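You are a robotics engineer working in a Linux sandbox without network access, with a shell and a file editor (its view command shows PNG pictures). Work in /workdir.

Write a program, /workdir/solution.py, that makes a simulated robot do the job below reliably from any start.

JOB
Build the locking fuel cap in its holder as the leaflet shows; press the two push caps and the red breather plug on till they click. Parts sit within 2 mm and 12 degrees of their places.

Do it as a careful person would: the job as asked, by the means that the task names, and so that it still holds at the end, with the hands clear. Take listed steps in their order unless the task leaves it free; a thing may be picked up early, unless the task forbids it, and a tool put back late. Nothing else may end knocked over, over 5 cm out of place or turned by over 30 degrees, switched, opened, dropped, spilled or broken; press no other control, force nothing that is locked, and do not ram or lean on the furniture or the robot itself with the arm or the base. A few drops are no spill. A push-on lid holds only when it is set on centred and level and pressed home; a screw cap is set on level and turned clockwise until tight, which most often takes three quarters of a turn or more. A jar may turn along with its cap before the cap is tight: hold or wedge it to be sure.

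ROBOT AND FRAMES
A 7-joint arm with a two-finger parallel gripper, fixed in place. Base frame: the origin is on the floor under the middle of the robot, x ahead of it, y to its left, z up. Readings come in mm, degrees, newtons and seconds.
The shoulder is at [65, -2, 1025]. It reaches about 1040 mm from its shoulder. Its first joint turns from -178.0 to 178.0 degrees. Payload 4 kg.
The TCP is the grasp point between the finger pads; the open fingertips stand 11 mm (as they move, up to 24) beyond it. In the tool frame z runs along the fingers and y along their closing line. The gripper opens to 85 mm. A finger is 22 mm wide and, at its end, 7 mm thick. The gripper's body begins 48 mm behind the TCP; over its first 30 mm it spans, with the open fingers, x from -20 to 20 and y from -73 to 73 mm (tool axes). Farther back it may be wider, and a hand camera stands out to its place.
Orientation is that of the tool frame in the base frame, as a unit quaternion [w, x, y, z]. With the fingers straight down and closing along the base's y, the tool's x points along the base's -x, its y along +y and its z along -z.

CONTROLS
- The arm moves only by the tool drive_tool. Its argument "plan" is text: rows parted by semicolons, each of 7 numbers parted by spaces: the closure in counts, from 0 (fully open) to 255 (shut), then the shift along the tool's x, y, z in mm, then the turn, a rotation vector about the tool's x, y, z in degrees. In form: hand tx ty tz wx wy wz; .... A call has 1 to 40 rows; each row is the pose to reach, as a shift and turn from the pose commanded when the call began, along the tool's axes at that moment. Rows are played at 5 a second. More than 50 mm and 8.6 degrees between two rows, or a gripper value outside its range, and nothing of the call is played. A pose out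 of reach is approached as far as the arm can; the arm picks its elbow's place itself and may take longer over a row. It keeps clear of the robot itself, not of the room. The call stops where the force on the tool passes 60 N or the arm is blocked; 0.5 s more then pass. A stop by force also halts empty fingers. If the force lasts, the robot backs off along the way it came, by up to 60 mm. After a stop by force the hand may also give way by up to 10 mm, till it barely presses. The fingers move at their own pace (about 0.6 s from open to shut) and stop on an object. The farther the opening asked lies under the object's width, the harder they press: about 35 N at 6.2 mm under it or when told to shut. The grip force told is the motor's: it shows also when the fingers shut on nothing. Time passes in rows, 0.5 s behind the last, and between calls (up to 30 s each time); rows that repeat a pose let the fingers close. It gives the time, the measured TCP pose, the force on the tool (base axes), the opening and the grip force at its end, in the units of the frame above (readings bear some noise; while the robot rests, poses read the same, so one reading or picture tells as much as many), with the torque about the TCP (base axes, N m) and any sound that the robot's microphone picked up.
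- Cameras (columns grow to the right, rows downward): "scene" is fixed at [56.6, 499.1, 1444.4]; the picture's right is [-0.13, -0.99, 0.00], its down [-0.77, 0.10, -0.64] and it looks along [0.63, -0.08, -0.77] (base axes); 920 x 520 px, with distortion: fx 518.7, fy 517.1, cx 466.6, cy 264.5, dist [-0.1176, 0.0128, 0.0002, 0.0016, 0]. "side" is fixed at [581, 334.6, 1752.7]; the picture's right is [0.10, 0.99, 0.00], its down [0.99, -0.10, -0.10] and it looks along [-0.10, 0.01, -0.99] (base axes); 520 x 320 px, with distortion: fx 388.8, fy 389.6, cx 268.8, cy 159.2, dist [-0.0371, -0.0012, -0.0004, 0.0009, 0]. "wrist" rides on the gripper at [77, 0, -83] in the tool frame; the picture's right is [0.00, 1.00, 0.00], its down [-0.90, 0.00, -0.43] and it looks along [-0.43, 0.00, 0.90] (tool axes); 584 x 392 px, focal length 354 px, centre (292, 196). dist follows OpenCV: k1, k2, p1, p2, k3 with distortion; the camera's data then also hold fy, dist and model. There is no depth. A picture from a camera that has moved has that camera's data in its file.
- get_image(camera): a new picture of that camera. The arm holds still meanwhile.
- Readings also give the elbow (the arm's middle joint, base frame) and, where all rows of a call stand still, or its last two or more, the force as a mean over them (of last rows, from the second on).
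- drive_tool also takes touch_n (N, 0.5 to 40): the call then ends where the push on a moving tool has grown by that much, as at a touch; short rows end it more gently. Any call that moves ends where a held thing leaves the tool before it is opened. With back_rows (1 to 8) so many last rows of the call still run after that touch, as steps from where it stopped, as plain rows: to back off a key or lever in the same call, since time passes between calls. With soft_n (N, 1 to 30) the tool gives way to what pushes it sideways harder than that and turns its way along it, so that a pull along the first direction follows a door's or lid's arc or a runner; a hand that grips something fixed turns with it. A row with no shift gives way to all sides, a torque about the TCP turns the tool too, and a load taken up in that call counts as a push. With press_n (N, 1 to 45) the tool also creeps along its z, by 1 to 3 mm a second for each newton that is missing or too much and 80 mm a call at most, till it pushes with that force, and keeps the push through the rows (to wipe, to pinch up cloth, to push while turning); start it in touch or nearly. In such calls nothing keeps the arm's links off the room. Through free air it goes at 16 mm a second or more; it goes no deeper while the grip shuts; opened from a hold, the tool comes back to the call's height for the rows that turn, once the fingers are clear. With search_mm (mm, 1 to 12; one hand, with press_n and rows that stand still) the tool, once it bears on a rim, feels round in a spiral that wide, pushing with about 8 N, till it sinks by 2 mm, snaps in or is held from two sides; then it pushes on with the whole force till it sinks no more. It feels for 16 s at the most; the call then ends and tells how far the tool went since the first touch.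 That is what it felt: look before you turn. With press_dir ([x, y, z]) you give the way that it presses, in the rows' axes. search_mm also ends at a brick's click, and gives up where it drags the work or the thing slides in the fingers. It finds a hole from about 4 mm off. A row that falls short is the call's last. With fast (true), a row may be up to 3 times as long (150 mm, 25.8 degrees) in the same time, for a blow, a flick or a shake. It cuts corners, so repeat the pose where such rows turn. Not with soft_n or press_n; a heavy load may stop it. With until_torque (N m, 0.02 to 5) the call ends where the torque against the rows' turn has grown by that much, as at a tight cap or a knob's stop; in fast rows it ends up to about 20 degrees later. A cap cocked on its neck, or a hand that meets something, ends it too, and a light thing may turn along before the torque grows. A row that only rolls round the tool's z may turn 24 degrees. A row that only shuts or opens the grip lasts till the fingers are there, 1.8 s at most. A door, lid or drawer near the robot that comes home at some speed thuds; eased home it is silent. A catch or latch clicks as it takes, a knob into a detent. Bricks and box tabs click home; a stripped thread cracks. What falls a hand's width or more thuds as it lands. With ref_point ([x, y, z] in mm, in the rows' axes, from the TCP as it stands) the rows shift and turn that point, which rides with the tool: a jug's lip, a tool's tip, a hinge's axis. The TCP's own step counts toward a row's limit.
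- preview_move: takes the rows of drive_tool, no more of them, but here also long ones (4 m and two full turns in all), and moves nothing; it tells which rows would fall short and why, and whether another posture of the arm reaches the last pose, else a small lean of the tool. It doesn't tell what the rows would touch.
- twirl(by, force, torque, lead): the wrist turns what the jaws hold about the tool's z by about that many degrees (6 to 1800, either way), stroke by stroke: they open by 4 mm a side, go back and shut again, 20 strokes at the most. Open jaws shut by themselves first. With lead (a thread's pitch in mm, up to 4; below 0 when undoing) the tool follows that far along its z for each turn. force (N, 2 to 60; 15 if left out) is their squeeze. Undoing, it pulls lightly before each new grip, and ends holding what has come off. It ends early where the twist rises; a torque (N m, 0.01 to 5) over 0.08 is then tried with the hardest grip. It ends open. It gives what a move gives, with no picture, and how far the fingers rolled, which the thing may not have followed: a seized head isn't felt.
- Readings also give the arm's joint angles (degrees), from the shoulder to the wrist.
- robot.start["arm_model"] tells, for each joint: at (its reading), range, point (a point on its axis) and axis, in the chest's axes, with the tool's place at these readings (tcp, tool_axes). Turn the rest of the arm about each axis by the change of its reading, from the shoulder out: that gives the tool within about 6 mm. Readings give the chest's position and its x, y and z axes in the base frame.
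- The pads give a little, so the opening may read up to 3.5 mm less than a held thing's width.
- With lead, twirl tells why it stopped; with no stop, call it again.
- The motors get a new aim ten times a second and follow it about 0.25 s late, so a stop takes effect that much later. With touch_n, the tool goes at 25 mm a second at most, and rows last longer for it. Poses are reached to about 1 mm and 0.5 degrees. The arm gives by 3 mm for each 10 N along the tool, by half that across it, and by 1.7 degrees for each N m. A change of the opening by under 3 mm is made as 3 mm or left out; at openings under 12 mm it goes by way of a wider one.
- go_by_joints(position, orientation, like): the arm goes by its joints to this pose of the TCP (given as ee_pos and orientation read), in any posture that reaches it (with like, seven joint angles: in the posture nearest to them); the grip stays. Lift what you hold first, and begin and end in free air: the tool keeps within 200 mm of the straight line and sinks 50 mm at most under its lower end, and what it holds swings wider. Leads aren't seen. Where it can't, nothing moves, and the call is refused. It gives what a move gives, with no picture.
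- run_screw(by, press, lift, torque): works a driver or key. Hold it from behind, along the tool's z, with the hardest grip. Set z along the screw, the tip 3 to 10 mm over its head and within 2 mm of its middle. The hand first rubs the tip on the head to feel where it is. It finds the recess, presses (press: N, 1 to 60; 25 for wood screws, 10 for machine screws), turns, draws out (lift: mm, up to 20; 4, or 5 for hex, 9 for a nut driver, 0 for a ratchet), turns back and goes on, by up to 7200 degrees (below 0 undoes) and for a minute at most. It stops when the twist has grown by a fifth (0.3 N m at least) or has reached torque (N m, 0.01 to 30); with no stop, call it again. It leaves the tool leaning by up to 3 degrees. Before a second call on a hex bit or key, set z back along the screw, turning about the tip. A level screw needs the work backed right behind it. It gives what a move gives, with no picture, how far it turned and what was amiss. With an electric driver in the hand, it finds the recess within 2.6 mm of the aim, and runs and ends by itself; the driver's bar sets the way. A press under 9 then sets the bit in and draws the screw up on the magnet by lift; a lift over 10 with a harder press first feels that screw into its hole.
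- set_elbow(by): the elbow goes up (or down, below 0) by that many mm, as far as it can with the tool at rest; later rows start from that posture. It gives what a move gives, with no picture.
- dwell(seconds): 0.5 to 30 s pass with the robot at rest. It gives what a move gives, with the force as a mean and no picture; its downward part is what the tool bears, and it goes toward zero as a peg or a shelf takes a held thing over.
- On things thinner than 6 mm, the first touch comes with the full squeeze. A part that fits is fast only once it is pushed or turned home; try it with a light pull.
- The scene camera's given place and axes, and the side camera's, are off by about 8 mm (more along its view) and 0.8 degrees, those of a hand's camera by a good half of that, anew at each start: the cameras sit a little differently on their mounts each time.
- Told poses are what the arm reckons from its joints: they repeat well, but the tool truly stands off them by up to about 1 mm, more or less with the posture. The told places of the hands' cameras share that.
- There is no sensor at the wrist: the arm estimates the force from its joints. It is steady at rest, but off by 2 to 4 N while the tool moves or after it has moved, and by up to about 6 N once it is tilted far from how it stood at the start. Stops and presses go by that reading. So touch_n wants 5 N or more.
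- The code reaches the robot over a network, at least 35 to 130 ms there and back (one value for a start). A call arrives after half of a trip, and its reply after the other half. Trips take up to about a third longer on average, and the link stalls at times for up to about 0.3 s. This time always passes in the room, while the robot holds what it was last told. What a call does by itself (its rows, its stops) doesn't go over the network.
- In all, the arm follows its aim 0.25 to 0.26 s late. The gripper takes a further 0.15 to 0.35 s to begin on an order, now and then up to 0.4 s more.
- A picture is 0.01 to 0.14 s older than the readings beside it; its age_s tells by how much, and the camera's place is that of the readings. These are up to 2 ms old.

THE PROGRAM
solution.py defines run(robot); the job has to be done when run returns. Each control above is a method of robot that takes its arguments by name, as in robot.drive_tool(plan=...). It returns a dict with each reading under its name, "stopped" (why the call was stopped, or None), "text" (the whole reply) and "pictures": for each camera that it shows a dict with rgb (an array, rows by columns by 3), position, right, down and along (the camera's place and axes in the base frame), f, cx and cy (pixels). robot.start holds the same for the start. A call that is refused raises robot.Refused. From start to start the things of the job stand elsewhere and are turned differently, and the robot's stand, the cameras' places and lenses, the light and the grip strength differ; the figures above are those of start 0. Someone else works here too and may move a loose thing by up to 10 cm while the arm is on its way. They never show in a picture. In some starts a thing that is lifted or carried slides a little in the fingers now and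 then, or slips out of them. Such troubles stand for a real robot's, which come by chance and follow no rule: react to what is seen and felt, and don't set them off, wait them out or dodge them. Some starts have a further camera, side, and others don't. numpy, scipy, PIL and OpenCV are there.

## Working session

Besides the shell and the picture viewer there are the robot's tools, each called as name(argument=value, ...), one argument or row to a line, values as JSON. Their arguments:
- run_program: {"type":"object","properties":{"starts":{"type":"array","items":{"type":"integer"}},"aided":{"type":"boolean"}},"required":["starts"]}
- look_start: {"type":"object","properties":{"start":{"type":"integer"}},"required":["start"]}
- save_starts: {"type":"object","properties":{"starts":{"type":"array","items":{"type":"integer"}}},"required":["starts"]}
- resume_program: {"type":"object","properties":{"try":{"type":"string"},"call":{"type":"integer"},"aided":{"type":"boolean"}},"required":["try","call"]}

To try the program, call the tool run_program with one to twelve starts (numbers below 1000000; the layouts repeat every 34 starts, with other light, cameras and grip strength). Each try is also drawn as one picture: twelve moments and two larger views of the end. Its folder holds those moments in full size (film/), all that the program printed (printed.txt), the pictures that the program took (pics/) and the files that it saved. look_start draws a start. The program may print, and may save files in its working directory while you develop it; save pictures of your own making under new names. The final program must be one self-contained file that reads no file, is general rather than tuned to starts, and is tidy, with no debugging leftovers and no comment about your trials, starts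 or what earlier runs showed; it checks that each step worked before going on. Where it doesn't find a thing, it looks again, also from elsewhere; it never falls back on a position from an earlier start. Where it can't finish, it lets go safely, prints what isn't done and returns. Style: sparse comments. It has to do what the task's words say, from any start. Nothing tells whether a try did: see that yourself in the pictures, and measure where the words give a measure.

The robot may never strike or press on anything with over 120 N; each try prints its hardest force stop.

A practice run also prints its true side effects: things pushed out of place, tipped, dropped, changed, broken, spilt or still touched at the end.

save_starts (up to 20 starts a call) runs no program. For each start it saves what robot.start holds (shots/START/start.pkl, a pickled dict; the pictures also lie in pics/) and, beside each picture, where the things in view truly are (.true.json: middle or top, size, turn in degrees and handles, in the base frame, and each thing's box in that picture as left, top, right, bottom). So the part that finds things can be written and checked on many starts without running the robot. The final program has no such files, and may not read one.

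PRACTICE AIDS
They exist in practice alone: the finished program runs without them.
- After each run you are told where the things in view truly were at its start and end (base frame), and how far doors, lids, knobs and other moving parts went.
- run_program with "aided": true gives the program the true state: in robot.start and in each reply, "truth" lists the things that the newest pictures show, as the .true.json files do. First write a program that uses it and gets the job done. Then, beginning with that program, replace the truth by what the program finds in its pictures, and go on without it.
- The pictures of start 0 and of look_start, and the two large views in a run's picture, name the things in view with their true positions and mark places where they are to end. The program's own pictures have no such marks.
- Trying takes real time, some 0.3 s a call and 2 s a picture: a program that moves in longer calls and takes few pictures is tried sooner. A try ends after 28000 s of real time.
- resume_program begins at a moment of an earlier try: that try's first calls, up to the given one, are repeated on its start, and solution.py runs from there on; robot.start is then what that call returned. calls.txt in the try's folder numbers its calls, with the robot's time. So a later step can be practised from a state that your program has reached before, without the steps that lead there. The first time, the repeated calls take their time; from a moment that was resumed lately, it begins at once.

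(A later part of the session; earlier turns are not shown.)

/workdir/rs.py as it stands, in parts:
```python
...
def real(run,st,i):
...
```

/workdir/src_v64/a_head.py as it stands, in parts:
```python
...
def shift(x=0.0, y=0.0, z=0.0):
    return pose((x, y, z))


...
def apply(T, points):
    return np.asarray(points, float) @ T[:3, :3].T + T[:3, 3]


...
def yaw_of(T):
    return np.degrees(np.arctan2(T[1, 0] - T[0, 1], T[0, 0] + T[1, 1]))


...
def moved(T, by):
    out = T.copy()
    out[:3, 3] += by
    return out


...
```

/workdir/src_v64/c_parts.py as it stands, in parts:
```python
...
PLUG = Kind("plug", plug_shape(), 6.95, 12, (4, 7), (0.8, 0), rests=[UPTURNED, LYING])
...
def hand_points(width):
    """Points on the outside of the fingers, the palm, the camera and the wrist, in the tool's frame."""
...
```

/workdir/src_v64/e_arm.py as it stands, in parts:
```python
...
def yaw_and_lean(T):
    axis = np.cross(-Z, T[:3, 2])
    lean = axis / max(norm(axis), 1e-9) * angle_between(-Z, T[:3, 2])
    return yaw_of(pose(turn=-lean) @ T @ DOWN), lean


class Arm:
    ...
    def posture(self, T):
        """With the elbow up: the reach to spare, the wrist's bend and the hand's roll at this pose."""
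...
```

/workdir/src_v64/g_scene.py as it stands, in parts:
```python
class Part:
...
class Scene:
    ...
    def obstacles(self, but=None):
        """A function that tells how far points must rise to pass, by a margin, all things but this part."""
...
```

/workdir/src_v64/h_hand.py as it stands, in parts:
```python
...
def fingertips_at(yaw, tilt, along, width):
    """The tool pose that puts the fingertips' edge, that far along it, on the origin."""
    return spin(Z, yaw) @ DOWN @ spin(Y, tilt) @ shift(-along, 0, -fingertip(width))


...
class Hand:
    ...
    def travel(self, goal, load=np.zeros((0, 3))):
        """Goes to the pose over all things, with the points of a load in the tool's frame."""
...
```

```bash
cd /workdir; cat src/e_arm.py; cat pw.py; ls runs/065_start2047/pics | tail -30; cat x15.py; cat dbg.py
```

```text
DOWN = spin(Y, 180)


def hand_pose(at, yaw, lean=(0, 0, 0)):
    """The tool pointing down, turned by yaw, then swung by the level rotation vector lean."""
    return pose(at, lean) @ spin(Z, yaw) @ DOWN


def yaw_and_lean(T):
    axis = np.cross(-Z, T[:3, 2])
    lean = axis / max(norm(axis), 1e-9) * angle_between(-Z, T[:3, 2])
    return yaw_of(pose(turn=-lean) @ T @ DOWN), lean


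class Arm:
    """Drives the tool to poses in the base frame and keeps track of what was commanded."""

    def __init__(self, robot):
        self.robot, self.closure, self.clicks = robot, 0, 0
        self.read(robot.start)
        self.aim = self.now
        model = robot.start["arm_model"]
        joints = np.array(model["point"]) + robot.start["chest position"]
        self.base = np.r_[joints[0, :2], joints[1, 2]]
        self.upper, self.fore = norm(joints[3] - joints[1]), norm(joints[5] - joints[3])
        self.hand = norm(np.add(model["tcp"], robot.start["chest position"]) - joints[5])

    def read(self, reply):
        w, x, y, z = reply["orientation"]
        self.reply, self.width = reply, reply["gripper_width"]
        self.now = pose(reply["ee_pos"], Rotation.from_quat([x, y, z, w]).as_rotvec(degrees=True))
        heard = [line for line in reply.get("text", "").splitlines() if line.startswith("heard")]
        self.clicks += any("snap" in line or "click" in line for line in heard)

    @property
    def mishap(self):
        return "a part slipped out" if "left the tool" in (self.reply["stopped"] or "") else "the arm was stopped"

    def outward(self, at):
        return np.r_[(at - self.base)[:2], 0] / norm((at - self.base)[:2])

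    def posture(self, T):
        """With the elbow up: the reach to spare, the wrist's bend and the hand's roll at this pose."""
        to_wrist = T[:3, 3] - self.hand * T[:3, 2] - self.base
        span, out = norm(to_wrist), np.r_[to_wrist[:2], 0] / norm(to_wrist[:2])
        sag = np.arccos(np.clip((span ** 2 + self.fore ** 2 - self.upper ** 2) / (2 * span * self.fore), -1, 1))
        pitch = np.arctan2(to_wrist[2], to_wrist @ out) - sag
        fore = out * np.cos(pitch) + Z * np.sin(pitch)
        hinge = np.cross(fore, T[:3, 2])
        bend = angle_between(fore, T[:3, 2]) * np.sign(hinge @ np.cross(Z, out))
        return self.upper + self.fore - span, bend, heading([-hinge @ T[:3, 1], hinge @ T[:3, 0]])

    def reaches(self, T, spare=10):
        left, bend, roll = self.posture(T)
        return spare < left < 370 and 22 < bend < 110 and abs(roll) < 165

    def play(self, poses, **how):
        """Plays the poses as rows; False if the call ended early."""
        for k in range(0, len(poses), 40):
            rows = [inv(self.aim) @ T for T in poses[k:k + 40]]
            plan = ";".join("%d %.2f %.2f %.2f %.3f %.3f %.3f" % (self.closure, *T[:3, 3], *turn_of(T)) for T in rows)
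            self.read(self.robot.drive_tool(plan=plan, **how))
            self.aim = poses[k:k + 40][-1]
            if self.reply["stopped"] or "out of reach" in self.reply["text"]:
                self.aim = self.now
                return False
        return True

    def line(self, start, end, step):
        """Rows from start to end that keep the wrist's roll inside its range."""
        (yaw0, lean0), (yaw1, lean1) = yaw_and_lean(start), yaw_and_lean(end)
        roll0, roll1 = self.posture(start)[2], self.posture(end)[2]
        if start is self.aim:
            roll0 += 360 * round((self.reply["joint angles"][6] - roll0) / 360)
        if abs(roll1 - roll0) > 340:
            roll1 = roll0
        turn = roll1 - roll0 + wrap(yaw1 - yaw0 - roll1 + roll0)
        way = end[:3, 3] - start[:3, 3]
        n = int(max(norm(way) / step, (abs(turn) + norm(lean1 - lean0)) / 8.3)) + 1
        return [hand_pose(start[:3, 3] + way * t, yaw0 + turn * t, lean0 + (lean1 - lean0) * t)
                for t in np.arange(1, n + 1) / n]

    def follow(self, poses, step=45.0):
        """Goes through the poses in free air."""
        rows = []
        for start, end in zip([self.aim] + poses, poses):
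            rows += self.line(start, end, step)
        done = self.play(rows)
        miss = inv(self.aim) @ self.now
        trust = 1.0 if norm(miss[:3, 3]) > 1.8 or norm(turn_of(miss)) > 0.8 else 0.3
        self.aim = self.aim @ pose(miss[:3, 3] * trust, turn_of(miss) * trust)
        return done

    def slide(self, by, step=10.0, **how):
        n = int(norm(np.asarray(by, float)) / step) + 1
        return self.play([moved(self.aim, np.multiply(by, (k + 1) / n)) for k in range(n)], **how)

    def lift(self, by):
        """Rises straight up, also after a stop on the way."""
        goal = self.now[2, 3] + by
        for _ in range(2):
            if self.slide(Z * (goal - self.aim[2, 3]), 8):
                break

    def grip(self, width):
        self.closure = int(np.clip(round(255 - 3 * width), 0, 255))
        self.play([self.aim] * 2)

    def push(self, force, by=np.zeros(3), **how):
        """Presses straight down from where the tool is, going sideways by so much meanwhile."""
        rows = [moved(self.aim, by * k / 7) for k in range(8)]
        self.play(rows, press_n=force, press_dir=(-self.aim[2, :3]).tolist(), **how)
        self.aim = self.now

    def unwind(self, azimuth):
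        """Brings the arm into its plain posture, elbow up, high over the bench at this bearing."""
        T = hand_pose(self.base + apply(spin(Z, azimuth), (520, 0, 35)), azimuth - 90)
        x, y, z, w = Rotation.from_matrix(T[:3, :3]).as_quat()
        try:
            self.read(self.robot.go_by_joints(position=T[:3, 3].tolist(), orientation=[w, x, y, z],
                                              like=[azimuth, 20, 0, 85, 0, 80, 90]))
            self.aim = self.now
        except self.robot.Refused:
            self.follow([T])
# pw.py dir x,y,z[/x,y,z] radius first last [every]: crops of the program's own pictures about a point
from lib import *
import sys, json
d=sys.argv[1]; P=np.array([float(x) for x in sys.argv[2].split(',')]); r=float(sys.argv[3]); ims=[]; names=[]
for f in sorted(glob.glob(d+'/pics/*_wrist.json')):
    n=int(f.split('/')[-1].split('_')[0])
    if not int(sys.argv[4])<=n<=int(sys.argv[5]): continue
    c=json.load(open(f)); c['rgb']=cv2.imread(f[:-4]+'png')[...,::-1]
    v=View(c,85); uv=v.project(P)
    if not v.shows(P[None],border=10)[0]: continue
    R=int(r*v.f/norm(P-v.eye)); ims.append(cv2.resize(crop(np.uint8(np.clip(v.rgb*1.2,0,255)),*uv,R,120/R),(240,240))); names.append(str(n))
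e=int(sys.argv[6]) if len(sys.argv)>6 else 1
sheet(ims[::e][:24],6,'a',names[::e][:24]); print(names)
544_wrist.json
544_wrist.png
547_wrist.json
547_wrist.png
559_wrist.json
559_wrist.png
561_wrist.json
561_wrist.png
564_wrist.json
564_wrist.png
567_wrist.json
567_wrist.png
570_wrist.json
570_wrist.png
572_wrist.json
572_wrist.png
574_wrist.json
574_wrist.png
583_wrist.json
583_wrist.png
585_wrist.json
585_wrist.png
593_wrist.json
593_wrist.png
595_wrist.json
595_wrist.png
602_wrist.json
602_wrist.png
604_wrist.json
604_wrist.png

_su = Job.set_up
def _su2(j):
    fp = Scene.find_parts; j.todo = list(STEPS[FIRST:])
    Scene.find_parts = lambda s, v, w: fp(s, v, [x.kind for x in j.todo])
    _su(j); Scene.find_parts = fp
    j.scene.assembly += [(s.kind.shape, s.seats[0]) for s in STEPS[:FIRST]]; return True
Job.set_up = _su2


import pickle as _pk, time as _tm, traceback as _tb
np.set_printoptions(suppress=True, precision=2, linewidth=200)
_G = dict(n=0, truth=None, pic=None, log=[], ctx=[], t=0, job=None)
_NAME = {'fuel cap barrel':'barrel','seal spring':'spring','seal plate':'plate','rubber gasket':'gasket','latch body':'body','drive cam':'cam','brass latch':'latch','latch cover':'cover','push cap':'cap','breather plug':'plug','fuel cap shell':'shell'}
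_SKIP = ('time_s','ee_pos','orientation','force','ft_torque','gripper_width','finger_force','joint angles','elbow','chest position','chest axes',"joints allow a turn about the tool's z of",'mean force','stops so far')
_F = []
def _p(*a):
    _F.append(' '.join(str(x) for x in ('%4d %5.0f' % (_G['n'], _G['t']), ' ' * len(_G['ctx'])) + a))
class _Spy:
    def __init__(s, r): s.r = r; s.start = r.start; s.Refused = r.Refused
    def __getattr__(s, k):
        def f(**a):
            _G['n'] += 1; out = getattr(s.r, k)(**a); _G['t'] = out.get('time_s', _G['t'])
            if k == 'get_image': _G['truth'] = out.get('truth'); _G['pic'] = out['pictures'][a['camera']]
            else:
                extra = [l[:130] for l in out['text'].split('\n') if l.split(':')[0] not in _SKIP and l.strip()]
                how = {q: v for q, v in a.items() if q not in ('plan', 'press_dir')}
                if out['stopped'] or extra or (how and k == 'drive_tool'): _p('.', how if k == 'drive_tool' else k, 'z', out['ee_pos'][2], 'F', out['force'], 'w', out['gripper_width'], out['stopped'] or '', extra or '')
            return out
        return f
def _tr(kind, at):
    c = [t for t in _G['truth'] or [] if _NAME.get(t['name']) == kind]
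    if not c: return ''
    t = min(c, key=lambda t: norm(np.array(t['centre']) - at))
    return 'TRUE d%s yaw %s tilt %s foot %s' % ((np.array(t['centre']) - at).round(1), t['yaw'], t['tilt'], t['foot_top_z'][0])
def _wrap(cls, name, before=None, after=None):
    f = getattr(cls, name)
    def g(*a, **k):
        if before: _p(name, before(*a, **k))
        _G['ctx'].append(name)
        try: out = f(*a, **k)
        except Trouble as e:
            if not getattr(e, 'told', 0): e.told = 1; _p('TROUBLE', e, 'pic', len(_G['log']) - 1)
            raise
        finally: _G['ctx'].pop()
        if after: _p(name, '->', after(out, *a, **k))
        return out
    setattr(cls, name, g)
_look = Eye.look
def _lk(s):
    v = _look(s); j = _G['job']; g = j and j.grasp; v.index = len(_G['log'])
    _G['log'].append(dict({k: x for k, x in _G['pic'].items() if k != 'rgb'}, jpg=cv2.imencode('.jpg', v.rgb, [1, 97, cv2.IMWRITE_JPEG_SAMPLING_FACTOR, cv2.IMWRITE_JPEG_SAMPLING_FACTOR_444])[1], tag='/'.join(_G['ctx']), kind=g.kind.name if g else j and j.todo and j.todo[0].kind.name, w=s.arm.width, cam=v.cam, tool=v.tool, truth=_G['truth'], n=_G['n'],
        held=g.held if g else None, shell=j and j.scene and j.scene.shell, holder=j and j.scene and j.scene.holder, assembly=j and j.scene and [T for _, T in j.scene.assembly], white=j and j.scene and j.scene.white))
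    return v
Eye.look = _lk
_fit = fit
def fit(views, shape, prior, *a, **k):
    T, q = _fit(views, shape, prior, *a, **k)
    if _G['ctx'] and _G['ctx'][-1] in ('take', 'measure_load', 'shell_in', 'check_seated') or _G['ctx'][-1:] == ['measure_shell'] and shape is not HOLDER:
        _G['fits'] = _G.get('fits', []) + [(q, prior, T)]
        if _G['ctx'][-1] != 'check_seated':
            _p(_G['ctx'][-1], 'fit pic', views[-1].index, 'q %.2f' % q, 'd', (inv(prior) @ T)[:3, 3], 'r', turn_of(inv(prior) @ T))
    return T, q
_ps = lambda p: '%s %.2f at %s yaw %.0f tilt %.0f %s' % (p.kind.name, p.score, p.T[:3, 3], yaw_of(p.T), p.tilt, _tr(p.kind.name, p.middle))
_wrap(Job, 'set_up', after=lambda o, j: 'holder %s yaw %.1f fault %s %s flats %d leaflet %s loose %s' % (j.scene.holder[:3, 3], yaw_of(j.scene.holder), j.eye.fault[:3, 3], turn_of(j.eye.fault), len(j.scene.flats), j.scene.leaflet is not None, [(p.kind.name, round(p.score, 2)) for p in j.scene.loose]))
_wrap(Job, 'advance', before=lambda j, s: '======== %d ' % (12 - len(j.todo)) + s.kind.name)
_wrap(Job, 'search_for', before=lambda j, k, near, e: (k.name, e), after=lambda o, j, k, near, e: [_ps(p) for p in j.scene.loose if p.kind is k])
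_wrap(Scene, 'hunt', after=lambda o, s, v, *a: _ps(o) + ' pic %d' % v[1].index)
_wrap(Scene, 'examine', after=lambda o, s, v, p: _ps(o) + ' pic %d' % v[1].index)
_wrap(Job, 'take', before=lambda j, p, g: 'risk %.0f tilt %.0f yaw %.0f open %.0f give %.1f cost %.0f swing %.0f posture %s' % (g.risk, norm(yaw_and_lean(g.T)[1]), yaw_and_lean(g.T)[0], g.opening, g.give, g.cost, g.swing or 0, np.array(j.arm.posture(g.T))), after=lambda o, j, p, g: 'w %.1f f %.1f' % (j.arm.width, j.arm.reply['finger_force']))
_g0 = Arm.grip
def _g1(a, w):
    _g0(a, w)
    if _G['ctx'][-1:] == ['pinch']: _p('grip %.1f -> w %.1f f %.1f z %.1f' % (w, a.width, a.reply['finger_force'], a.now[2, 3]))
Arm.grip = _g1
_wrap(Job, 'pinch'); _wrap(Job, 'measure_load'); _wrap(Scene, 'shell_in'); _wrap(Scene, 'measure_shell')
_wrap(Job, 'align', after=lambda o, j, s, seat: 'goal z %.1f now-goal %s' % (o[2, 3], (j.arm.now - o)[:2, 3]))
_wrap(Job, 'insert'); _wrap(Scene, 'examine_seat', after=lambda o, s, v, k, seat, d: '%.2f d %s tilt %.0f pic %d %s' % (o.score, (inv(s.shell @ seat) @ o.T)[:3, 3], o.tilt, v[1].index, _tr(k.name, apply(s.shell @ seat, k.middle)))); _wrap(Job, 'make_room', before=lambda j, p: ''); _wrap(Job, 'press', before=lambda j, s, p: 'home z %.1f' % (j.scene.shell[2, 3] + s.seats[0][2, 3] + s.kind.height + fingertip(47 if s.kind in RINGS else 0)))
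_wrap(Job, 'relocate', before=lambda j, p: ''); _wrap(Job, 'put_down', before=lambda j, *a: '', after=lambda o, j, *a: _ps(j.scene.loose[-1])); _wrap(Job, 'recover', before=lambda j: ''); _wrap(Job, 'locate'); _wrap(Job, 'rummage', before=lambda *a: '')
_init = Job.__init__
def _in(j, r): _init(j, r); _G['job'] = j
Job.__init__ = _in
_run = run
def run(robot):
    try: _run(_Spy(robot))
    except Exception: _p(_tb.format_exc()); print(_tb.format_exc()[-600:])
    finally:
        _p('END'); open('log.txt', 'w').write('\n'.join(_F) + '\n'); _pk.dump(_G['log'], open('shots.pkl', 'wb'))
_play = Arm.play
def _pl(a, poses, **how):
    ok = _play(a, poses, **how)
    if ok and _G['ctx'][-1:] in (['align'], ['insert']): _p('lag', len(poses), (a.now - a.aim)[:3, 3], (a.now - poses[-1])[:3, 3])
    return ok
Arm.play = _pl
_wrap(Job, 'draw_out')
_wrap(Hand, 'way_out', after=lambda o, h, p: o and 'by %s yaw %.0f' % (o[1], yaw_and_lean(o[0])[0]))
_wrap(Scene, 'measure_boards', after=lambda o, s, v, p: [(T[:2, 3], round(yaw_of(T), 1)) for _, T in s.boards] + [(t['centre'], t['yaw']) for t in _G['truth'] or [] if 'board' in t['name']])
```

View /workdir/runs/065_start2047/film.png

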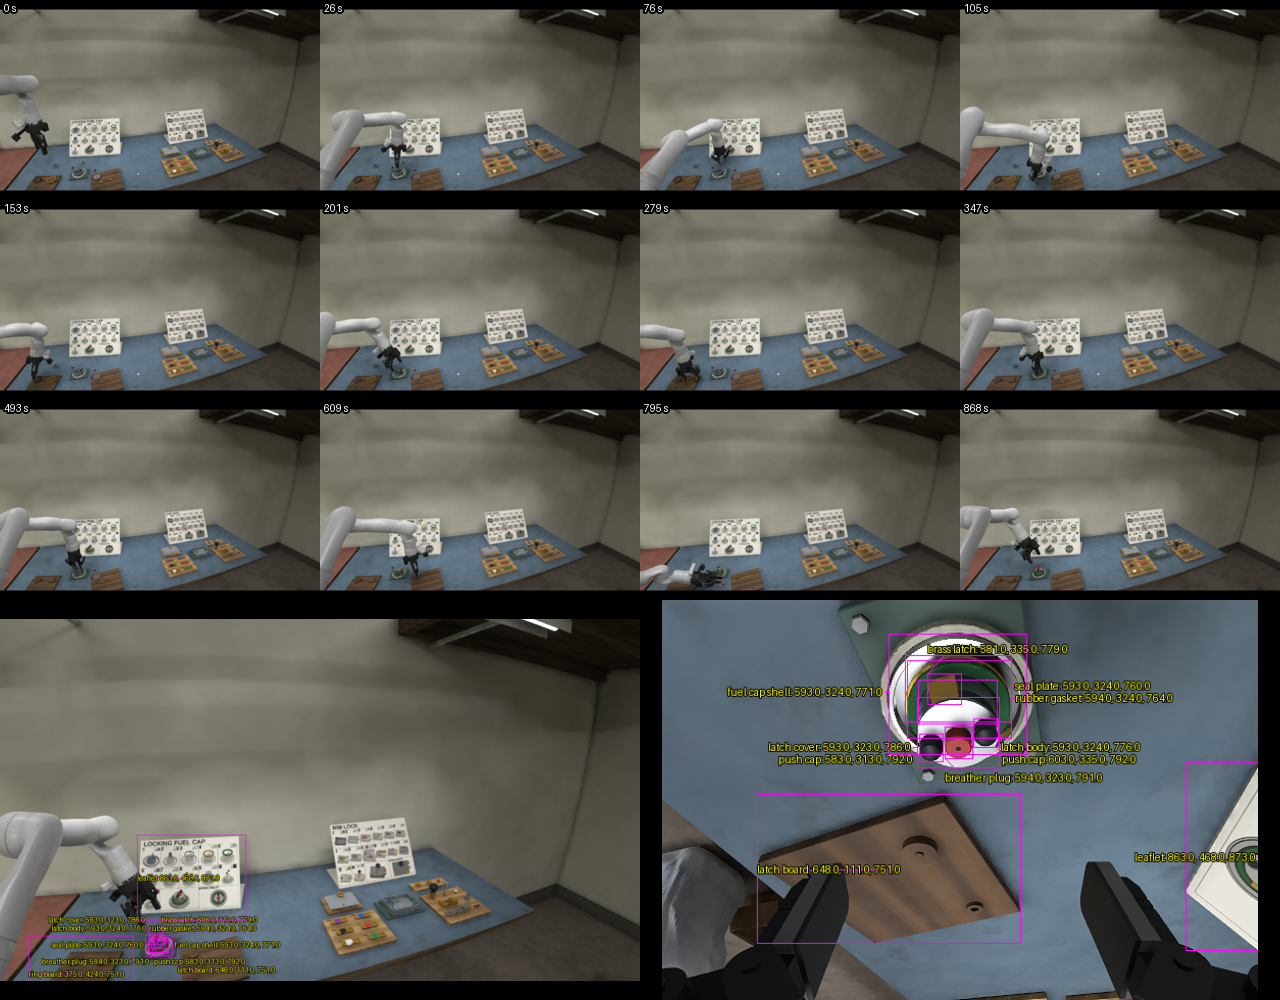

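```bash
cd /workdir; export OMP_NUM_THREADS=1 OPENBLAS_NUM_THREADS=1; head -5 runs/065_start2047/calls.txt; wc -l runs/065_start2047/calls.txt; sed -n 470,520p runs/065_start2047/calls.txt | tr '\n' ';'; echo; timeout 100 python pw.py runs/065_start2047 593,324,790 30 540 604; cat src/*.py dbg.py x15.py > solution.py; echo "FIRST = 11" >> solution.py; grep -n "def look_twice" -A22 src/h_hand.py; grep -n "def travel" -A40 src/h_hand.py
```

```text
1 0.1 s get_image
2 1.1 s drive_tool
3 1.8 s drive_tool
4 4.7 s go_by_joints
5 6.1 s drive_tool
555 runs/065_start2047/calls.txt
470 719.6 s drive_tool;471 721.2 s drive_tool;472 723.1 s drive_tool;473 724.8 s drive_tool;474 724.8 s get_image;475 728.7 s drive_tool;476 728.7 s get_image;477 731.3 s drive_tool;478 733.3 s drive_tool;479 735.8 s drive_tool;480 738.0 s drive_tool;481 740.1 s drive_tool;482 742.3 s drive_tool;483 744.1 s drive_tool;484 746.0 s drive_tool;485 749.9 s drive_tool;486 749.9 s get_image;487 753.8 s drive_tool;488 753.8 s get_image;489 755.4 s drive_tool;490 759.3 s drive_tool;491 759.3 s get_image;492 763.2 s drive_tool;493 763.2 s get_image;494 769.7 s drive_tool;495 777.4 s drive_tool;496 777.4 s get_image;497 778.2 s drive_tool;498 780.0 s drive_tool;499 780.1 s get_image;500 781.5 s drive_tool;501 782.8 s drive_tool;502 787.9 s drive_tool;503 790.0 s drive_tool;504 790.8 s drive_tool;505 792.2 s drive_tool;506 793.3 s drive_tool;507 794.9 s drive_tool;508 796.5 s drive_tool;509 800.1 s drive_tool;510 800.1 s get_image;511 804.0 s drive_tool;512 804.0 s get_image;513 805.9 s drive_tool;514 808.9 s drive_tool;515 808.9 s get_image;516 809.7 s drive_tool;517 811.5 s drive_tool;518 811.5 s get_image;519 813.1 s drive_tool;520 814.5 s drive_tool;
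['572', '574', '583', '585', '593', '595', '602', '604']
110:    def look_twice(self, at, whim=0):
111-        """Two close views of this point: from above, then more from another side. With whim, from other places."""
112-        self.arm.grip(OPEN)
113-        rise, points, options, views = self.scene.obstacles(), hand_points(OPEN), [], []
114-        for lean, tilt, yaw in itertools.product((0, 15, 30, 45), (0, -20), range(0, 360, 30)):
115-            for distance in (155, 185, 230):
116-                T = self.eye.viewpoint(at, distance, yaw, tilt, np.cross(self.arm.outward(at), Z) * lean)
117-                if self.arm.reaches(T, 15) and rise(apply(T, points), 12) < -12:
118-                    options.append((T, distance / 5 + lean / 10 + whim * self.scene.rng.random()))
119-                    break
120-        if not options:
121-            raise Trouble("there is no free place to look from")
122-
123-        def cost(T, base, steep):
124-            way = (T @ self.eye.mount)[:3, 2]
125-            apart = min([angle_between(way, view.cam[:3, 2]) for view in views] + [45])
126-            return base + abs(angle_between(way, -Z) - steep) / 2 - apart + self.awkwardness(T)
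127-
128-        for steep in (25, 45):
129-            self.travel(min(options, key=lambda option: cost(*option, steep))[0])
130-            views.append(self.eye.look())
131-        return views
132-
95:    def travel(self, goal, load=np.zeros((0, 3))):
96-        """Goes to the pose over all things, with the points of a load in the tool's frame."""
97-        arm, rise, routes = self.arm, self.scene.obstacles(), []
98-        points, direct = np.vstack([hand_points(arm.width), load]), [arm.aim] + arm.line(arm.aim, goal, 40)
99-        floor = self.scene.bench + (20 if len(load) else 46)
100-        for inward in (0, 30, 70, 120, 200):
101-            bulge = inward * np.sqrt(abs(np.sin(np.linspace(0, np.pi, len(direct)))))
102-            knots = [moved(T, -arm.outward(T[:3, 3]) * by) for T, by in zip(direct, bulge)]
103-            rows = knots[:1] + [T for start, end in zip(knots, knots[1:]) for T in arm.line(start, end, 41)]
104-            needs = [max(rise(p, 15) + 8, floor - p[:, 2].min(), 0) for p in (apply(T, points) for T in rows)]
105-            rows = [moved(T, Z * max(needs[max(k - 1, 0):k + 2])) for k, T in enumerate(rows)]
106-            routes.append((sum(not arm.reaches(T, 3) for T in rows) * 100 + max(needs) + inward / 5, rows))
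107-        if not arm.follow(min(routes, key=lambda route: route[0])[1] + [goal]):
108-            raise Trouble(arm.mishap)
109-
110-    def look_twice(self, at, whim=0):
111-        """Two close views of this point: from above, then more from another side. With whim, from other places."""
112-        self.arm.grip(OPEN)
113-        rise, points, options, views = self.scene.obstacles(), hand_points(OPEN), [], []
114-        for lean, tilt, yaw in itertools.product((0, 15, 30, 45), (0, -20), range(0, 360, 30)):
115-            for distance in (155, 185, 230):
116-                T = self.eye.viewpoint(at, distance, yaw, tilt, np.cross(self.arm.outward(at), Z) * lean)
117-                if self.arm.reaches(T, 15) and rise(apply(T, points), 12) < -12:
118-                    options.append((T, distance / 5 + lean / 10 + whim * self.scene.rng.random()))
119-                    break
120-        if not options:
121-            raise Trouble("there is no free place to look from")
122-
123-        def cost(T, base, steep):
124-            way = (T @ self.eye.mount)[:3, 2]
125-            apart = min([angle_between(way, view.cam[:3, 2]) for view in views] + [45])
126-            return base + abs(angle_between(way, -Z) - steep) / 2 - apart + self.awkwardness(T)
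127-
128-        for steep in (25, 45):
129-            self.travel(min(options, key=lambda option: cost(*option, steep))[0])
130-            views.append(self.eye.look())
131-        return views
132-
133-    def feasible(self, part, grasps):
134-        """Those of the grasps that are in reach and free, raised and opened to suit, the easiest first."""
135-        rise, found = self.scene.obstacles(but=part), []
```

View /workdir/pics/a.png

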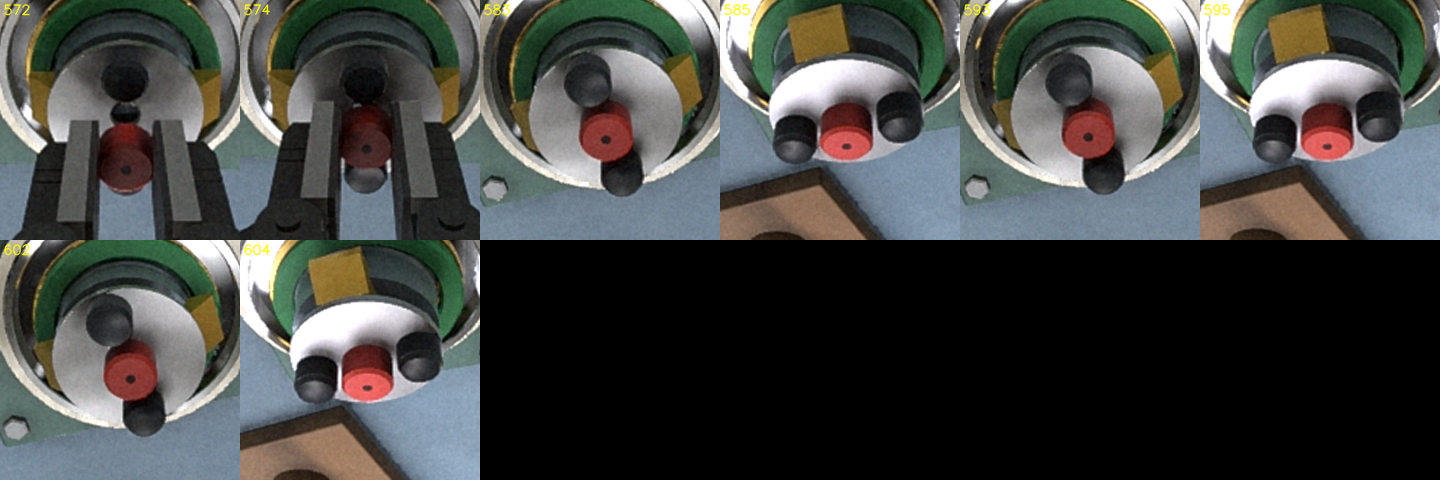

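```bash
cd /workdir; tail -22 runs/065_start2046/calls.txt | tr '\n' ';'; echo; ls runs/065_start2046/pics | tail -2; ls runs/065_start2047/pics | grep png | tr '\n' ' ' | sed 's/_wrist.png//g'; echo; grep get_image runs/065_start2047/calls.txt | cut -d' ' -f1 | tr '\n' ' '; diff runs/065_start2047/solution.py <(cat src/*.py) && echo same
```

```text
469 745.8 s drive_tool;470 746.5 s drive_tool;471 747.6 s drive_tool;472 748.8 s drive_tool;473 750.3 s drive_tool;474 752.1 s drive_tool;475 753.5 s drive_tool;476 753.5 s get_image;477 757.4 s drive_tool;478 757.4 s get_image;479 760.4 s drive_tool;480 762.3 s drive_tool;481 764.9 s drive_tool;482 767.0 s drive_tool;483 769.1 s drive_tool;484 770.9 s drive_tool;485 772.6 s drive_tool;486 775.7 s drive_tool;487 775.7 s get_image;488 779.5 s drive_tool;489 779.6 s get_image;490 782.4 s drive_tool;
534_wrist.json
534_wrist.png
000_scene.png 000_side.png 000 001 007 009 012 014 016 019 021 024 026 029 031 034 038 041 045 049 062 065 069 073 076 078 081 092 095 098 101 105 108 112 114 116 129 132 135 138 142 153 155 158 162 165 167 169 171 172 174 176 178 188 190 194 196 199 203 206 208 210 220 222 225 227 231 234 237 239 241 243 253 255 271 273 276 278 282 285 288 290 292 302 304 307 309 313 316 327 330 333 336 339 341 343 353 355 358 360 363 367 370 372 374 376 385 387 391 393 396 399 402 404 406 408 418 420 423 425 428 431 435 437 439 448 450 453 455 459 462 465 467 469 478 480 489 491 494 496 499 502 505 507 509 511 521 523 533 536 539 541 544 547 559 561 564 567 570 572 574 583 585 593 595 602 604 
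1 6 8 10 12 14 16 18 20 22 24 26 28 31 33 36 39 50 52 55 58 61 63 65 75 77 80 82 85 88 91 93 95 106 108 111 114 117 127 129 132 135 138 140 142 144 145 147 149 151 160 162 165 167 170 173 176 178 180 189 191 194 196 199 202 205 207 209 211 220 222 236 238 241 243 246 249 252 254 256 265 267 270 272 275 278 289 291 294 297 300 302 304 313 315 318 320 323 326 329 331 333 335 344 346 349 351 354 357 360 362 364 366 375 377 380 382 385 388 391 393 395 404 406 409 411 414 417 420 422 424 433 435 443 445 448 450 453 456 459 461 463 465 474 476 486 488 491 493 496 499 510 512 515 518 521 523 525 534 536 543 545 552 554 same
```

resume_program(
  try="065_start2047",
  call=533,
  aided=true,
)

```text
start 2047: the program ran to its end; ended at 998 s after 83 calls; force stops 0; side effects: none; picture: runs/066_start2047/film.png
truly, at the start (base frame, mm): fuel cap barrel middle [675.0, 406.0, 755.0], turned 164.0 degrees; seal spring middle [382.0, 492.0, 763.0], turned -51.0 degrees; seal plate middle [443.0, 418.0, 761.0], turned -51.0 degrees; rubber gasket middle [307.0, 431.0, 762.0], turned -51.0 degrees; latch body middle [534.0, 555.0, 749.0], turned 179.0 degrees; drive cam middle [804.0, -25.0, 745.0], turned 88.0 degrees; brass latch middle [624.0, 126.0, 757.0], turned -28.0 degrees; brass latch middle [671.0, 92.0, 757.0], turned -42.0 degrees; latch cover middle [634.0, 186.0, 761.0], turned -26.0 degrees; push cap middle [549.0, 109.0, 757.0], turned 72.0 degrees; push cap middle [601.0, 428.0, 745.0], turned -80.0 degrees; breather plug middle [678.0, 264.0, 747.0], turned 20.0 degrees; ring board middle [375.0, 424.0, 751.0], turned -51.0 degrees; fuel cap shell middle [593.0, 324.0, 771.0], turned -45.0 degrees; latch board middle [648.0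, 111.0, 751.0], turned -36.0 degrees
truly, at the end (base frame, mm): fuel cap barrel middle [593.0, 324.0, 768.0], turned 139.0 degrees; seal spring middle [593.0, 324.0, 756.0], turned 8.0 degrees; seal plate middle [593.0, 324.0, 760.0], turned -64.0 degrees; rubber gasket middle [594.0, 324.0, 764.0], turned -95.0 degrees; latch body middle [593.0, 324.0, 776.0], turned 138.0 degrees; drive cam middle [593.0, 324.0, 779.0], turned 136.0 degrees; brass latch middle [580.0, 335.0, 779.0], turned 138.0 degrees; brass latch middle [606.0, 312.0, 779.0], turned -42.0 degrees; latch cover middle [593.0, 324.0, 786.0], turned -42.0 degrees; push cap middle [603.0, 335.0, 792.0], turned 99.0 degrees; push cap middle [583.0, 313.0, 792.0], turned -78.0 degrees; breather plug middle [593.0, 323.0, 791.0], turned -31.0 degrees; fuel cap shell middle [593.0, 324.0, 771.0], turned -42.0 degrees; latch board middle [648.0, 111.0, 751.0], turned -36.0 degrees; ring board middle [375.0, 424.0, 751.0], turned -51.0 degrees; leaflet middle [863.0, 468.0, 873.0], turned -52.0 degrees
Trying again, as a part slipped out.
Trying again, as a part slipped out.
The plug is in its place and was pressed hard, but no click was heard.
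The fuel cap is built.
```

```bash
cd /workdir; grep -v "fit pic" runs/066_start2047/log.txt | cut -c1-330 | tail -70
```

```text
  28   870  set_up -> holder [592.82 323.84 740.54] yaw -45.0 fault [ -1.6   -1.49 -12.15] [0.05 0.11 0.29] flats 3 leaflet True loose [('plug', np.float64(0.33))]
  28   870  advance ======== 11 plug
  33   881     hunt -> plug 0.00 at [732.69 121.87 759.49] yaw 0 tilt 0 TRUE d[-139.7  202.1   25.5] yaw -20.0 tilt 0 foot 785.0 pic 14
  33   881     hunt -> plug 0.00 at [732.69 121.87 759.49] yaw 0 tilt 0 TRUE d[-139.7  202.1   25.5] yaw -20.0 tilt 0 foot 785.0 pic 14
  33   881    examine -> plug 0.15 at [734.37 127.63 759.49] yaw 74 tilt 90 TRUE d[-139.7  202.1   31.5] yaw -20.0 tilt 0 foot 785.0 pic 14
  33   881    search_for ('plug', 0)
  38   901    search_for -> ['plug 0.24 at [568.74 104.81 752.54] yaw -0 tilt 0 TRUE d[ 24.3 219.2  32.5] yaw -20.0 tilt 0 foot 785.0']
  43   910     hunt -> plug 0.00 at [570.08 103.08 758.54] yaw 0 tilt 0 TRUE d[ 22.9 220.9  26.5] yaw -20.0 tilt 0 foot 785.0 pic 18
  43   910     hunt -> plug 0.00 at [570.08 103.08 758.54] yaw 0 tilt 0 TRUE d[ 22.9 220.9  26.5] yaw -20.0 tilt 0 foot 785.0 pic 18
  43   910    examine -> plug 0.14 at [570.08 103.08 764.54] yaw 79 tilt 180 TRUE d[ 22.9 220.9  32.5] yaw -20.0 tilt 0 foot 785.0 pic 18
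  43   910    search_for ('plug', 1)
  54   936    search_for -> ['plug 0.29 at [372.81 357.89 752.54] yaw -0 tilt 0 TRUE d[220.2 -33.9  32.5] yaw -20.0 tilt 0 foot 785.0']
  59   946     hunt -> plug 0.19 at [364.46 356.92 752.29] yaw -82 tilt 44 TRUE d[224.4 -32.9  34.4] yaw -20.0 tilt 0 foot 785.0 pic 25
  59   946     hunt -> plug 0.20 at [364.51 356.85 752.27] yaw -174 tilt 44 TRUE d[224.3 -32.9  34.4] yaw -20.0 tilt 0 foot 785.0 pic 25
  59   946    examine -> plug 0.20 at [364.51 356.85 752.27] yaw -174 tilt 44 TRUE d[224.3 -32.9  34.4] yaw -20.0 tilt 0 foot 785.0 pic 25
  59   946    rummage 
  64   964     examine_seat -> 0.84 d [-0.04 -0.05  1.39] tilt 1 pic 27 TRUE d[-0.3  0.1  0.3] yaw -20.0 tilt 0 foot 785.0
  64   964   press home z 820.5
  66   968    . {} z 835.2 F [-1.6, -0.8, 0.3] w 0.0 stopped in row 3: the held thing left the tool; the commanded pose is now the measured one ['stopped in row 3: the held thing left the tool; the commanded pose is now the measured one']
  66   968    TROUBLE a part slipped out pic 27
  66   968  recover 
  68   970  advance ======== 11 plug
  73   980    examine_seat -> 0.83 d [-0.74  0.14  1.26] tilt 0 pic 29 TRUE d[-0.6 -0.4  0.3] yaw -16.0 tilt 0 foot 785.0
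  73   980   press home z 820.5
  75   983    . {} z 835.6 F [0.8, -0.2, 0.1] w 0.0 stopped in row 3: the held thing left the tool; the commanded pose is now the measured one ['stopped in row 3: the held thing left the tool; the commanded pose is now the measured one']
  75   983    TROUBLE a part slipped out pic 29
  75   983  recover 
  77   986  advance ======== 11 plug
  82   996    examine_seat -> 0.86 d [-0.21 -0.51  1.51] tilt 1 pic 31 TRUE d[-0.4 -0.6  0.3] yaw -31.0 tilt 0 foot 785.0
  83   998  END
```

```bash
cd /workdir; export OMP_NUM_THREADS=1 OPENBLAS_NUM_THREADS=1; cat rs.py; cat lib.py | head -40; grep -n "def obstacles" -A36 src/g_scene.py; grep -n "def hand_points" -B3 -A22 src/*.py | cut -d- -f2- | cut -c1-150; grep -n "def fingertip" -A6 src/*.py | cut -c1-170
```

```text
# real scene of a logged run at a picture index
from rl import *
class R: pass
def real(run,st,i):
    L=shots(run,st); idx=[k for k,l in enumerate(L) if l['tag']=='set_up']; fin=L[idx[-1]+1]; fault=inv(mk(fin).told)@fin['cam']
    V=[mk(L[k]) for k in idx if abs(L[k]['along'][2])>.995]
    for v in V: v.cam=v.told@fault
    S=Scene(fin['holder'],V[-5:]); S.find_furniture(V[-5:]); l=L[i]; S.shell=l['shell']
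    S.assembly=[(sh,T) for sh,T in zip([SHELL]+[s.kind.shape for s in STEPS],l['assembly'])]
    r=R(); f='shots/%s/start.pkl'%st; r.start=pickle.load(open(f if glob.glob(f) else 'shots/0/start.pkl','rb')); a=Arm(r)
    a.aim=a.now=l['tool']; a.reply=dict(a.reply); a.reply['joint angles']=[0]*6+[a.posture(a.aim)[2]]
    return L,S,Hand(a,None,S)
import glob,pickle,time
exec(''.join(open(f).read() for f in sorted(glob.glob('/workdir/src/*.py'))))
from vw import sheet,crop
np.set_printoptions(suppress=True,precision=2,linewidth=220)
def overlay(v,items,r=None,out=400,others=()):
    uv=[v.draw(v.edges(s,T,others),T)[0] for s,T in items]; al=np.vstack(uv)
    c=(al.min(0)+al.max(0))/2 if len(al) else v.project(items[0][1][:3,3]); r=r or max(np.ptp(al,axis=0).max()/2+10,24); z=out/2/r
    im=crop(np.uint8(np.clip(v.rgb*1.3,0,255)),*c,r,z).copy()
    for k,u in enumerate(uv):
        for p in (u-c+r)*z: cv2.circle(im,(int(p[0]*16),int(p[1]*16)),11,[(255,0,255),(0,255,0),(0,255,255),(255,128,0)][k%4],-1,cv2.LINE_AA,4)
    return im
138:    def obstacles(self, but=None):
139-        """A function that tells how far points must rise to pass, by a margin, all things but this part."""
140-        blocks = self.furniture + [Block(lump, T) for shape, T in self.built + self.boards for lump in shape.lumps]
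141-        blocks += [Block(part.kind.hull, part.T) for part in self.loose if part is not but]
142-        centres, radii, tops = (np.array(values) for values in zip(*((b.centre, b.radius, b.top) for b in blocks)))
143-
144-        def rise(points, margin):
145-            near = cdist(centres, points[:, :2]) < radii[:, None] + margin
146-            bounds, most = tops - np.where(near, points[:, 2], np.inf).min(1), self.bench - points[:, 2].min()
147-            for k in np.argsort(-bounds):
148-                if bounds[k] <= most:
149-                    break
150-                most = max(most, blocks[k].rise(points, margin))
151-            return most
152-        return rise
153-
154-    def note(self, part):
155-        """Lists a loose part, and the pedestal if it lies on one."""
156-        self.loose.append(part)
157-        if part.kind.large and part.tilt < 3 and abs(part.T[2, 3] - self.bench - PEDESTAL_TOP) < 1:
158-            tiers = [(15, 0)] if part.kind.radius < 22 else [(25.4, 0), (21, 2.5)]
159-            self.furniture += [Block(circle(r, top, 24), part.T) for r, top in tiers]
160-
161-    def inside(self, at):
162-        """How far this place lies from the bench's edge."""
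163-        return cv2.pointPolygonTest(self.outline, (float(at[0]), float(at[1])), True)
164-
165-    def ground(self, at):
166-        """The height of the flat top at this place."""
167-        return self.bench + max([top * (abs(apply(inv(T), at)[:2]) < half).all() for T, half, top in self.flats])
168-
169-    def levels(self, at, kind):
170-        """The heights at which a part might rest at about this place."""
171-        if kind.large and any(norm(abs(apply(inv(T), at)[:2]) - 50) < 14 for T, _, _ in self.flats[1:]):
172-            return [self.bench + PEDESTAL_TOP]
173-        return sorted({self.ground(at + step) for step in circle(11, 0, 8)})
174-
177-
178-
179-@functools.lru_cache(256)
src/c_parts.py:180:def hand_points(width):
181-    """Points on the outside of the fingers, the palm, the camera and the wrist, in the tool's frame."""
182-    fingers = [(x, side * (width / 2 + out), fingertip(width) - back) for x in np.linspace(-11, 11, 9)
183-               for out, back in ((0, 0), (3.5, 0), (7, 0), (14.5, 8), (24, 35)) for side in (-1, 1)]
184-    flanks = [(x, side * (width / 2 + out), fingertip(width) - back) for x in (-11, 11)
185-              for out in (0, 3.5, 7) for back in range(3, 37, 3) for side in (-1, 1)]
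186-    palm = [(x, y, z) for x in (-20, 20) for y in np.linspace(-1, 1, 9) * (56 + width / 5) for z in (-48, -78)]
187-    camera = [(x, y, z) for x in (50, 75, 100) for y in np.linspace(-45, 45, 5) for z in (-70, -92, -115)]
188-    return np.vstack([fingers, flanks, palm, camera, *(circle(47, z) for z in range(-90, -341, -35))])
189-
190-
191-class Grip:
192-    """A way to hold a part: the width, the lowest and highest place for the fingertips, and the hand's yaws.
193-
194-    The grip lies offset along the part's x and leans that way by roll. The fingers open wider by gap and keep air
195-    under them; with air below 0 they scrape the ground. In the shell they stay above floor. A part that may turn
196-    in the grip gets as narrow as least.
197-    """
198-
199-    def __init__(self, width, low, high, yaws=(0,), offset=0, tilt=0, roll=0, gap=14, air=0.5, floor=0, least=None):
200-        self.width, self.low, self.high, self.offset, self.roll = width, low, high, offset, roll
201-        self.gap, self.air, self.floor, self.least = gap, air, floor, least or width
202-        self.yaws, self.tilts = [yaw + flip for yaw in yaws for flip in (0, 180)], range(-tilt, tilt + 1, 5)
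src/c_parts.py:165:def fingertip(width):
src/c_parts.py-166-    """How far the fingertips stand beyond the TCP at this opening."""
src/c_parts.py-167-    return np.sqrt(57.5 ** 2 - (width - 11) ** 2 / 4) - 33.4
src/c_parts.py-168-
src/c_parts.py-169-
src/c_parts.py-170-def fingers_shape(width):
src/c_parts.py-171-    s, tip = Shape(50), fingertip(width)
--
src/h_hand.py:11:def fingertips_at(yaw, tilt, along, width):
src/h_hand.py-12-    """The tool pose that puts the fingertips' edge, that far along it, on the origin."""
src/h_hand.py-13-    return spin(Z, yaw) @ DOWN @ spin(Y, tilt) @ shift(-along, 0, -fingertip(width))
src/h_hand.py-14-
src/h_hand.py-15-
src/h_hand.py-16-class Grasp:
src/h_hand.py-17-    """The tool's pose T on a part whose pose is frame. The part is put down upright, or else turned by swing."""
```

```bash
cd /workdir; export OMP_NUM_THREADS=1 OPENBLAS_NUM_THREADS=1; cat > t1.py <<'E'
from rs import *
for i in (26,27,29):
    L,S,H=real('066',2047,i)
    a=H.arm; T=L[i]['tool']; print(i,'tool',T[:3,3],'z axis',T[:3,2],'x',T[:3,0],'yaw/lean',yaw_and_lean(T),'posture',a.posture(T),'shell',S.shell[:3,3],yaw_of(S.shell))
    if i==26: continue
    S.loose=[Part(PLUG,S.shell@shift(z=37.4))]
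    frame=S.shell@shift(z=36.1+PLUG.height)
    home=min([frame@fingertips_at(f,0,0,0) for f in (0,180)],key=H.awkwardness); print('home',home[:3,3],yaw_and_lean(home),a.posture(home))
    a.width=0
    def pl(rows,**k):
        for R in rows: print('   ',R[:3,3],'tip',apply(R,Z*24),'yaw %.0f'%yaw_and_lean(R)[0],yaw_and_lean(R)[1],'rise',round(S.obstacles()(apply(R,hand_points(0)),1),1))
        return True
    a.play=pl
    H.travel(moved(home,18*Z))
E
timeout 200 python t1.py
```

```text
26 tool [580.44 315.07 820.13] z axis [-0.   -0.01 -1.  ] x [ 0.86  0.5  -0.01] yaw/lean (np.float64(-149.8814654565662), array([-0.3 ,  0.28,  0.  ])) posture (np.float64(115.68568934415259), np.float64(61.811922438944016), np.float64(-1.2017367540567296)) shell [593.13 323.96 748.55] -60.214759759439715
27 tool [593.63 326.28 822.41] z axis [ 0.17 -0.3  -0.94] x [-0.47  0.81 -0.34] yaw/lean (np.float64(-60.00913269505808), array([-17.37, -10.2 ,   0.  ])) posture (np.float64(92.64079180634292), np.float64(69.08817413120673), np.float64(70.32161186813006)) shell [593.13 323.96 748.55] -60.214759759439715
home [593.13 323.96 820.48] (np.float64(-60.214759759439715), array([-0., -0.,  0.])) (np.float64(102.47265794378905), np.float64(63.6404503661001), np.float64(88.48724090735591))
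    [593.63 326.28 832.13] tip [597.82 319.15 809.6 ] yaw -60 [-17.37 -10.2    0.  ] rise -8.0
    [593.47 325.5  837.49] tip [596.29 320.7  814.15] yaw -60 [-11.58  -6.8    0.  ] rise -13.8
    [593.3  324.73 837.06] tip [594.72 322.31 813.22] yaw -60 [-5.79 -3.4   0.  ] rise -14.5
    [593.13 323.96 838.48] tip [593.13 323.96 814.48] yaw -60 [-0. -0.  0.] rise -16.7
    [593.13 323.96 838.48] tip [593.13 323.96 814.48] yaw -60 [-0. -0.  0.] rise -16.7
29 tool [594.02 325.79 822.95] z axis [ 0.17 -0.3  -0.94] x [-0.47  0.81 -0.34] yaw/lean (np.float64(-60.057667427521764), array([-17.42, -10.14,   0.  ])) posture (np.float64(92.21297304334519), np.float64(69.25911616098293), np.float64(70.38170267273027)) shell [593.26 323.89 748.55] -42.61571337850159
home [593.26 323.89 820.49] (np.float64(-42.61571337850158), array([ 0.,  0., -0.])) (np.float64(102.39607359640206), np.float64(63.654650026555544), np.float64(106.09878550676764))
    [594.02 325.79 832.13] tip [598.18 318.64 809.6 ] yaw -60 [-17.42 -10.14   0.  ] rise -8.0
    [593.86 325.41 835.24] tip [597.22 319.64 812.19] yaw -57 [-13.94  -8.11   0.  ] rise -11.3
    [593.71 325.03 835.12] tip [596.24 320.68 811.65] yaw -53 [-10.45  -6.09   0.  ] rise -11.5
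    [593.56 324.65 834.83] tip [595.26 321.74 811.07] yaw -50 [-6.97 -4.06  0.  ] rise -11.8
    [593.41 324.27 835.38] tip [594.26 322.81 811.44] yaw -46 [-3.48 -2.03  0.  ] rise -13.0
    [593.26 323.89 838.49] tip [593.26 323.89 814.49] yaw -43 [ 0.  0. -0.] rise -16.7
    [593.26 323.89 838.49] tip [593.26 323.89 814.49] yaw -43 [ 0.  0. -0.] rise -16.7
```

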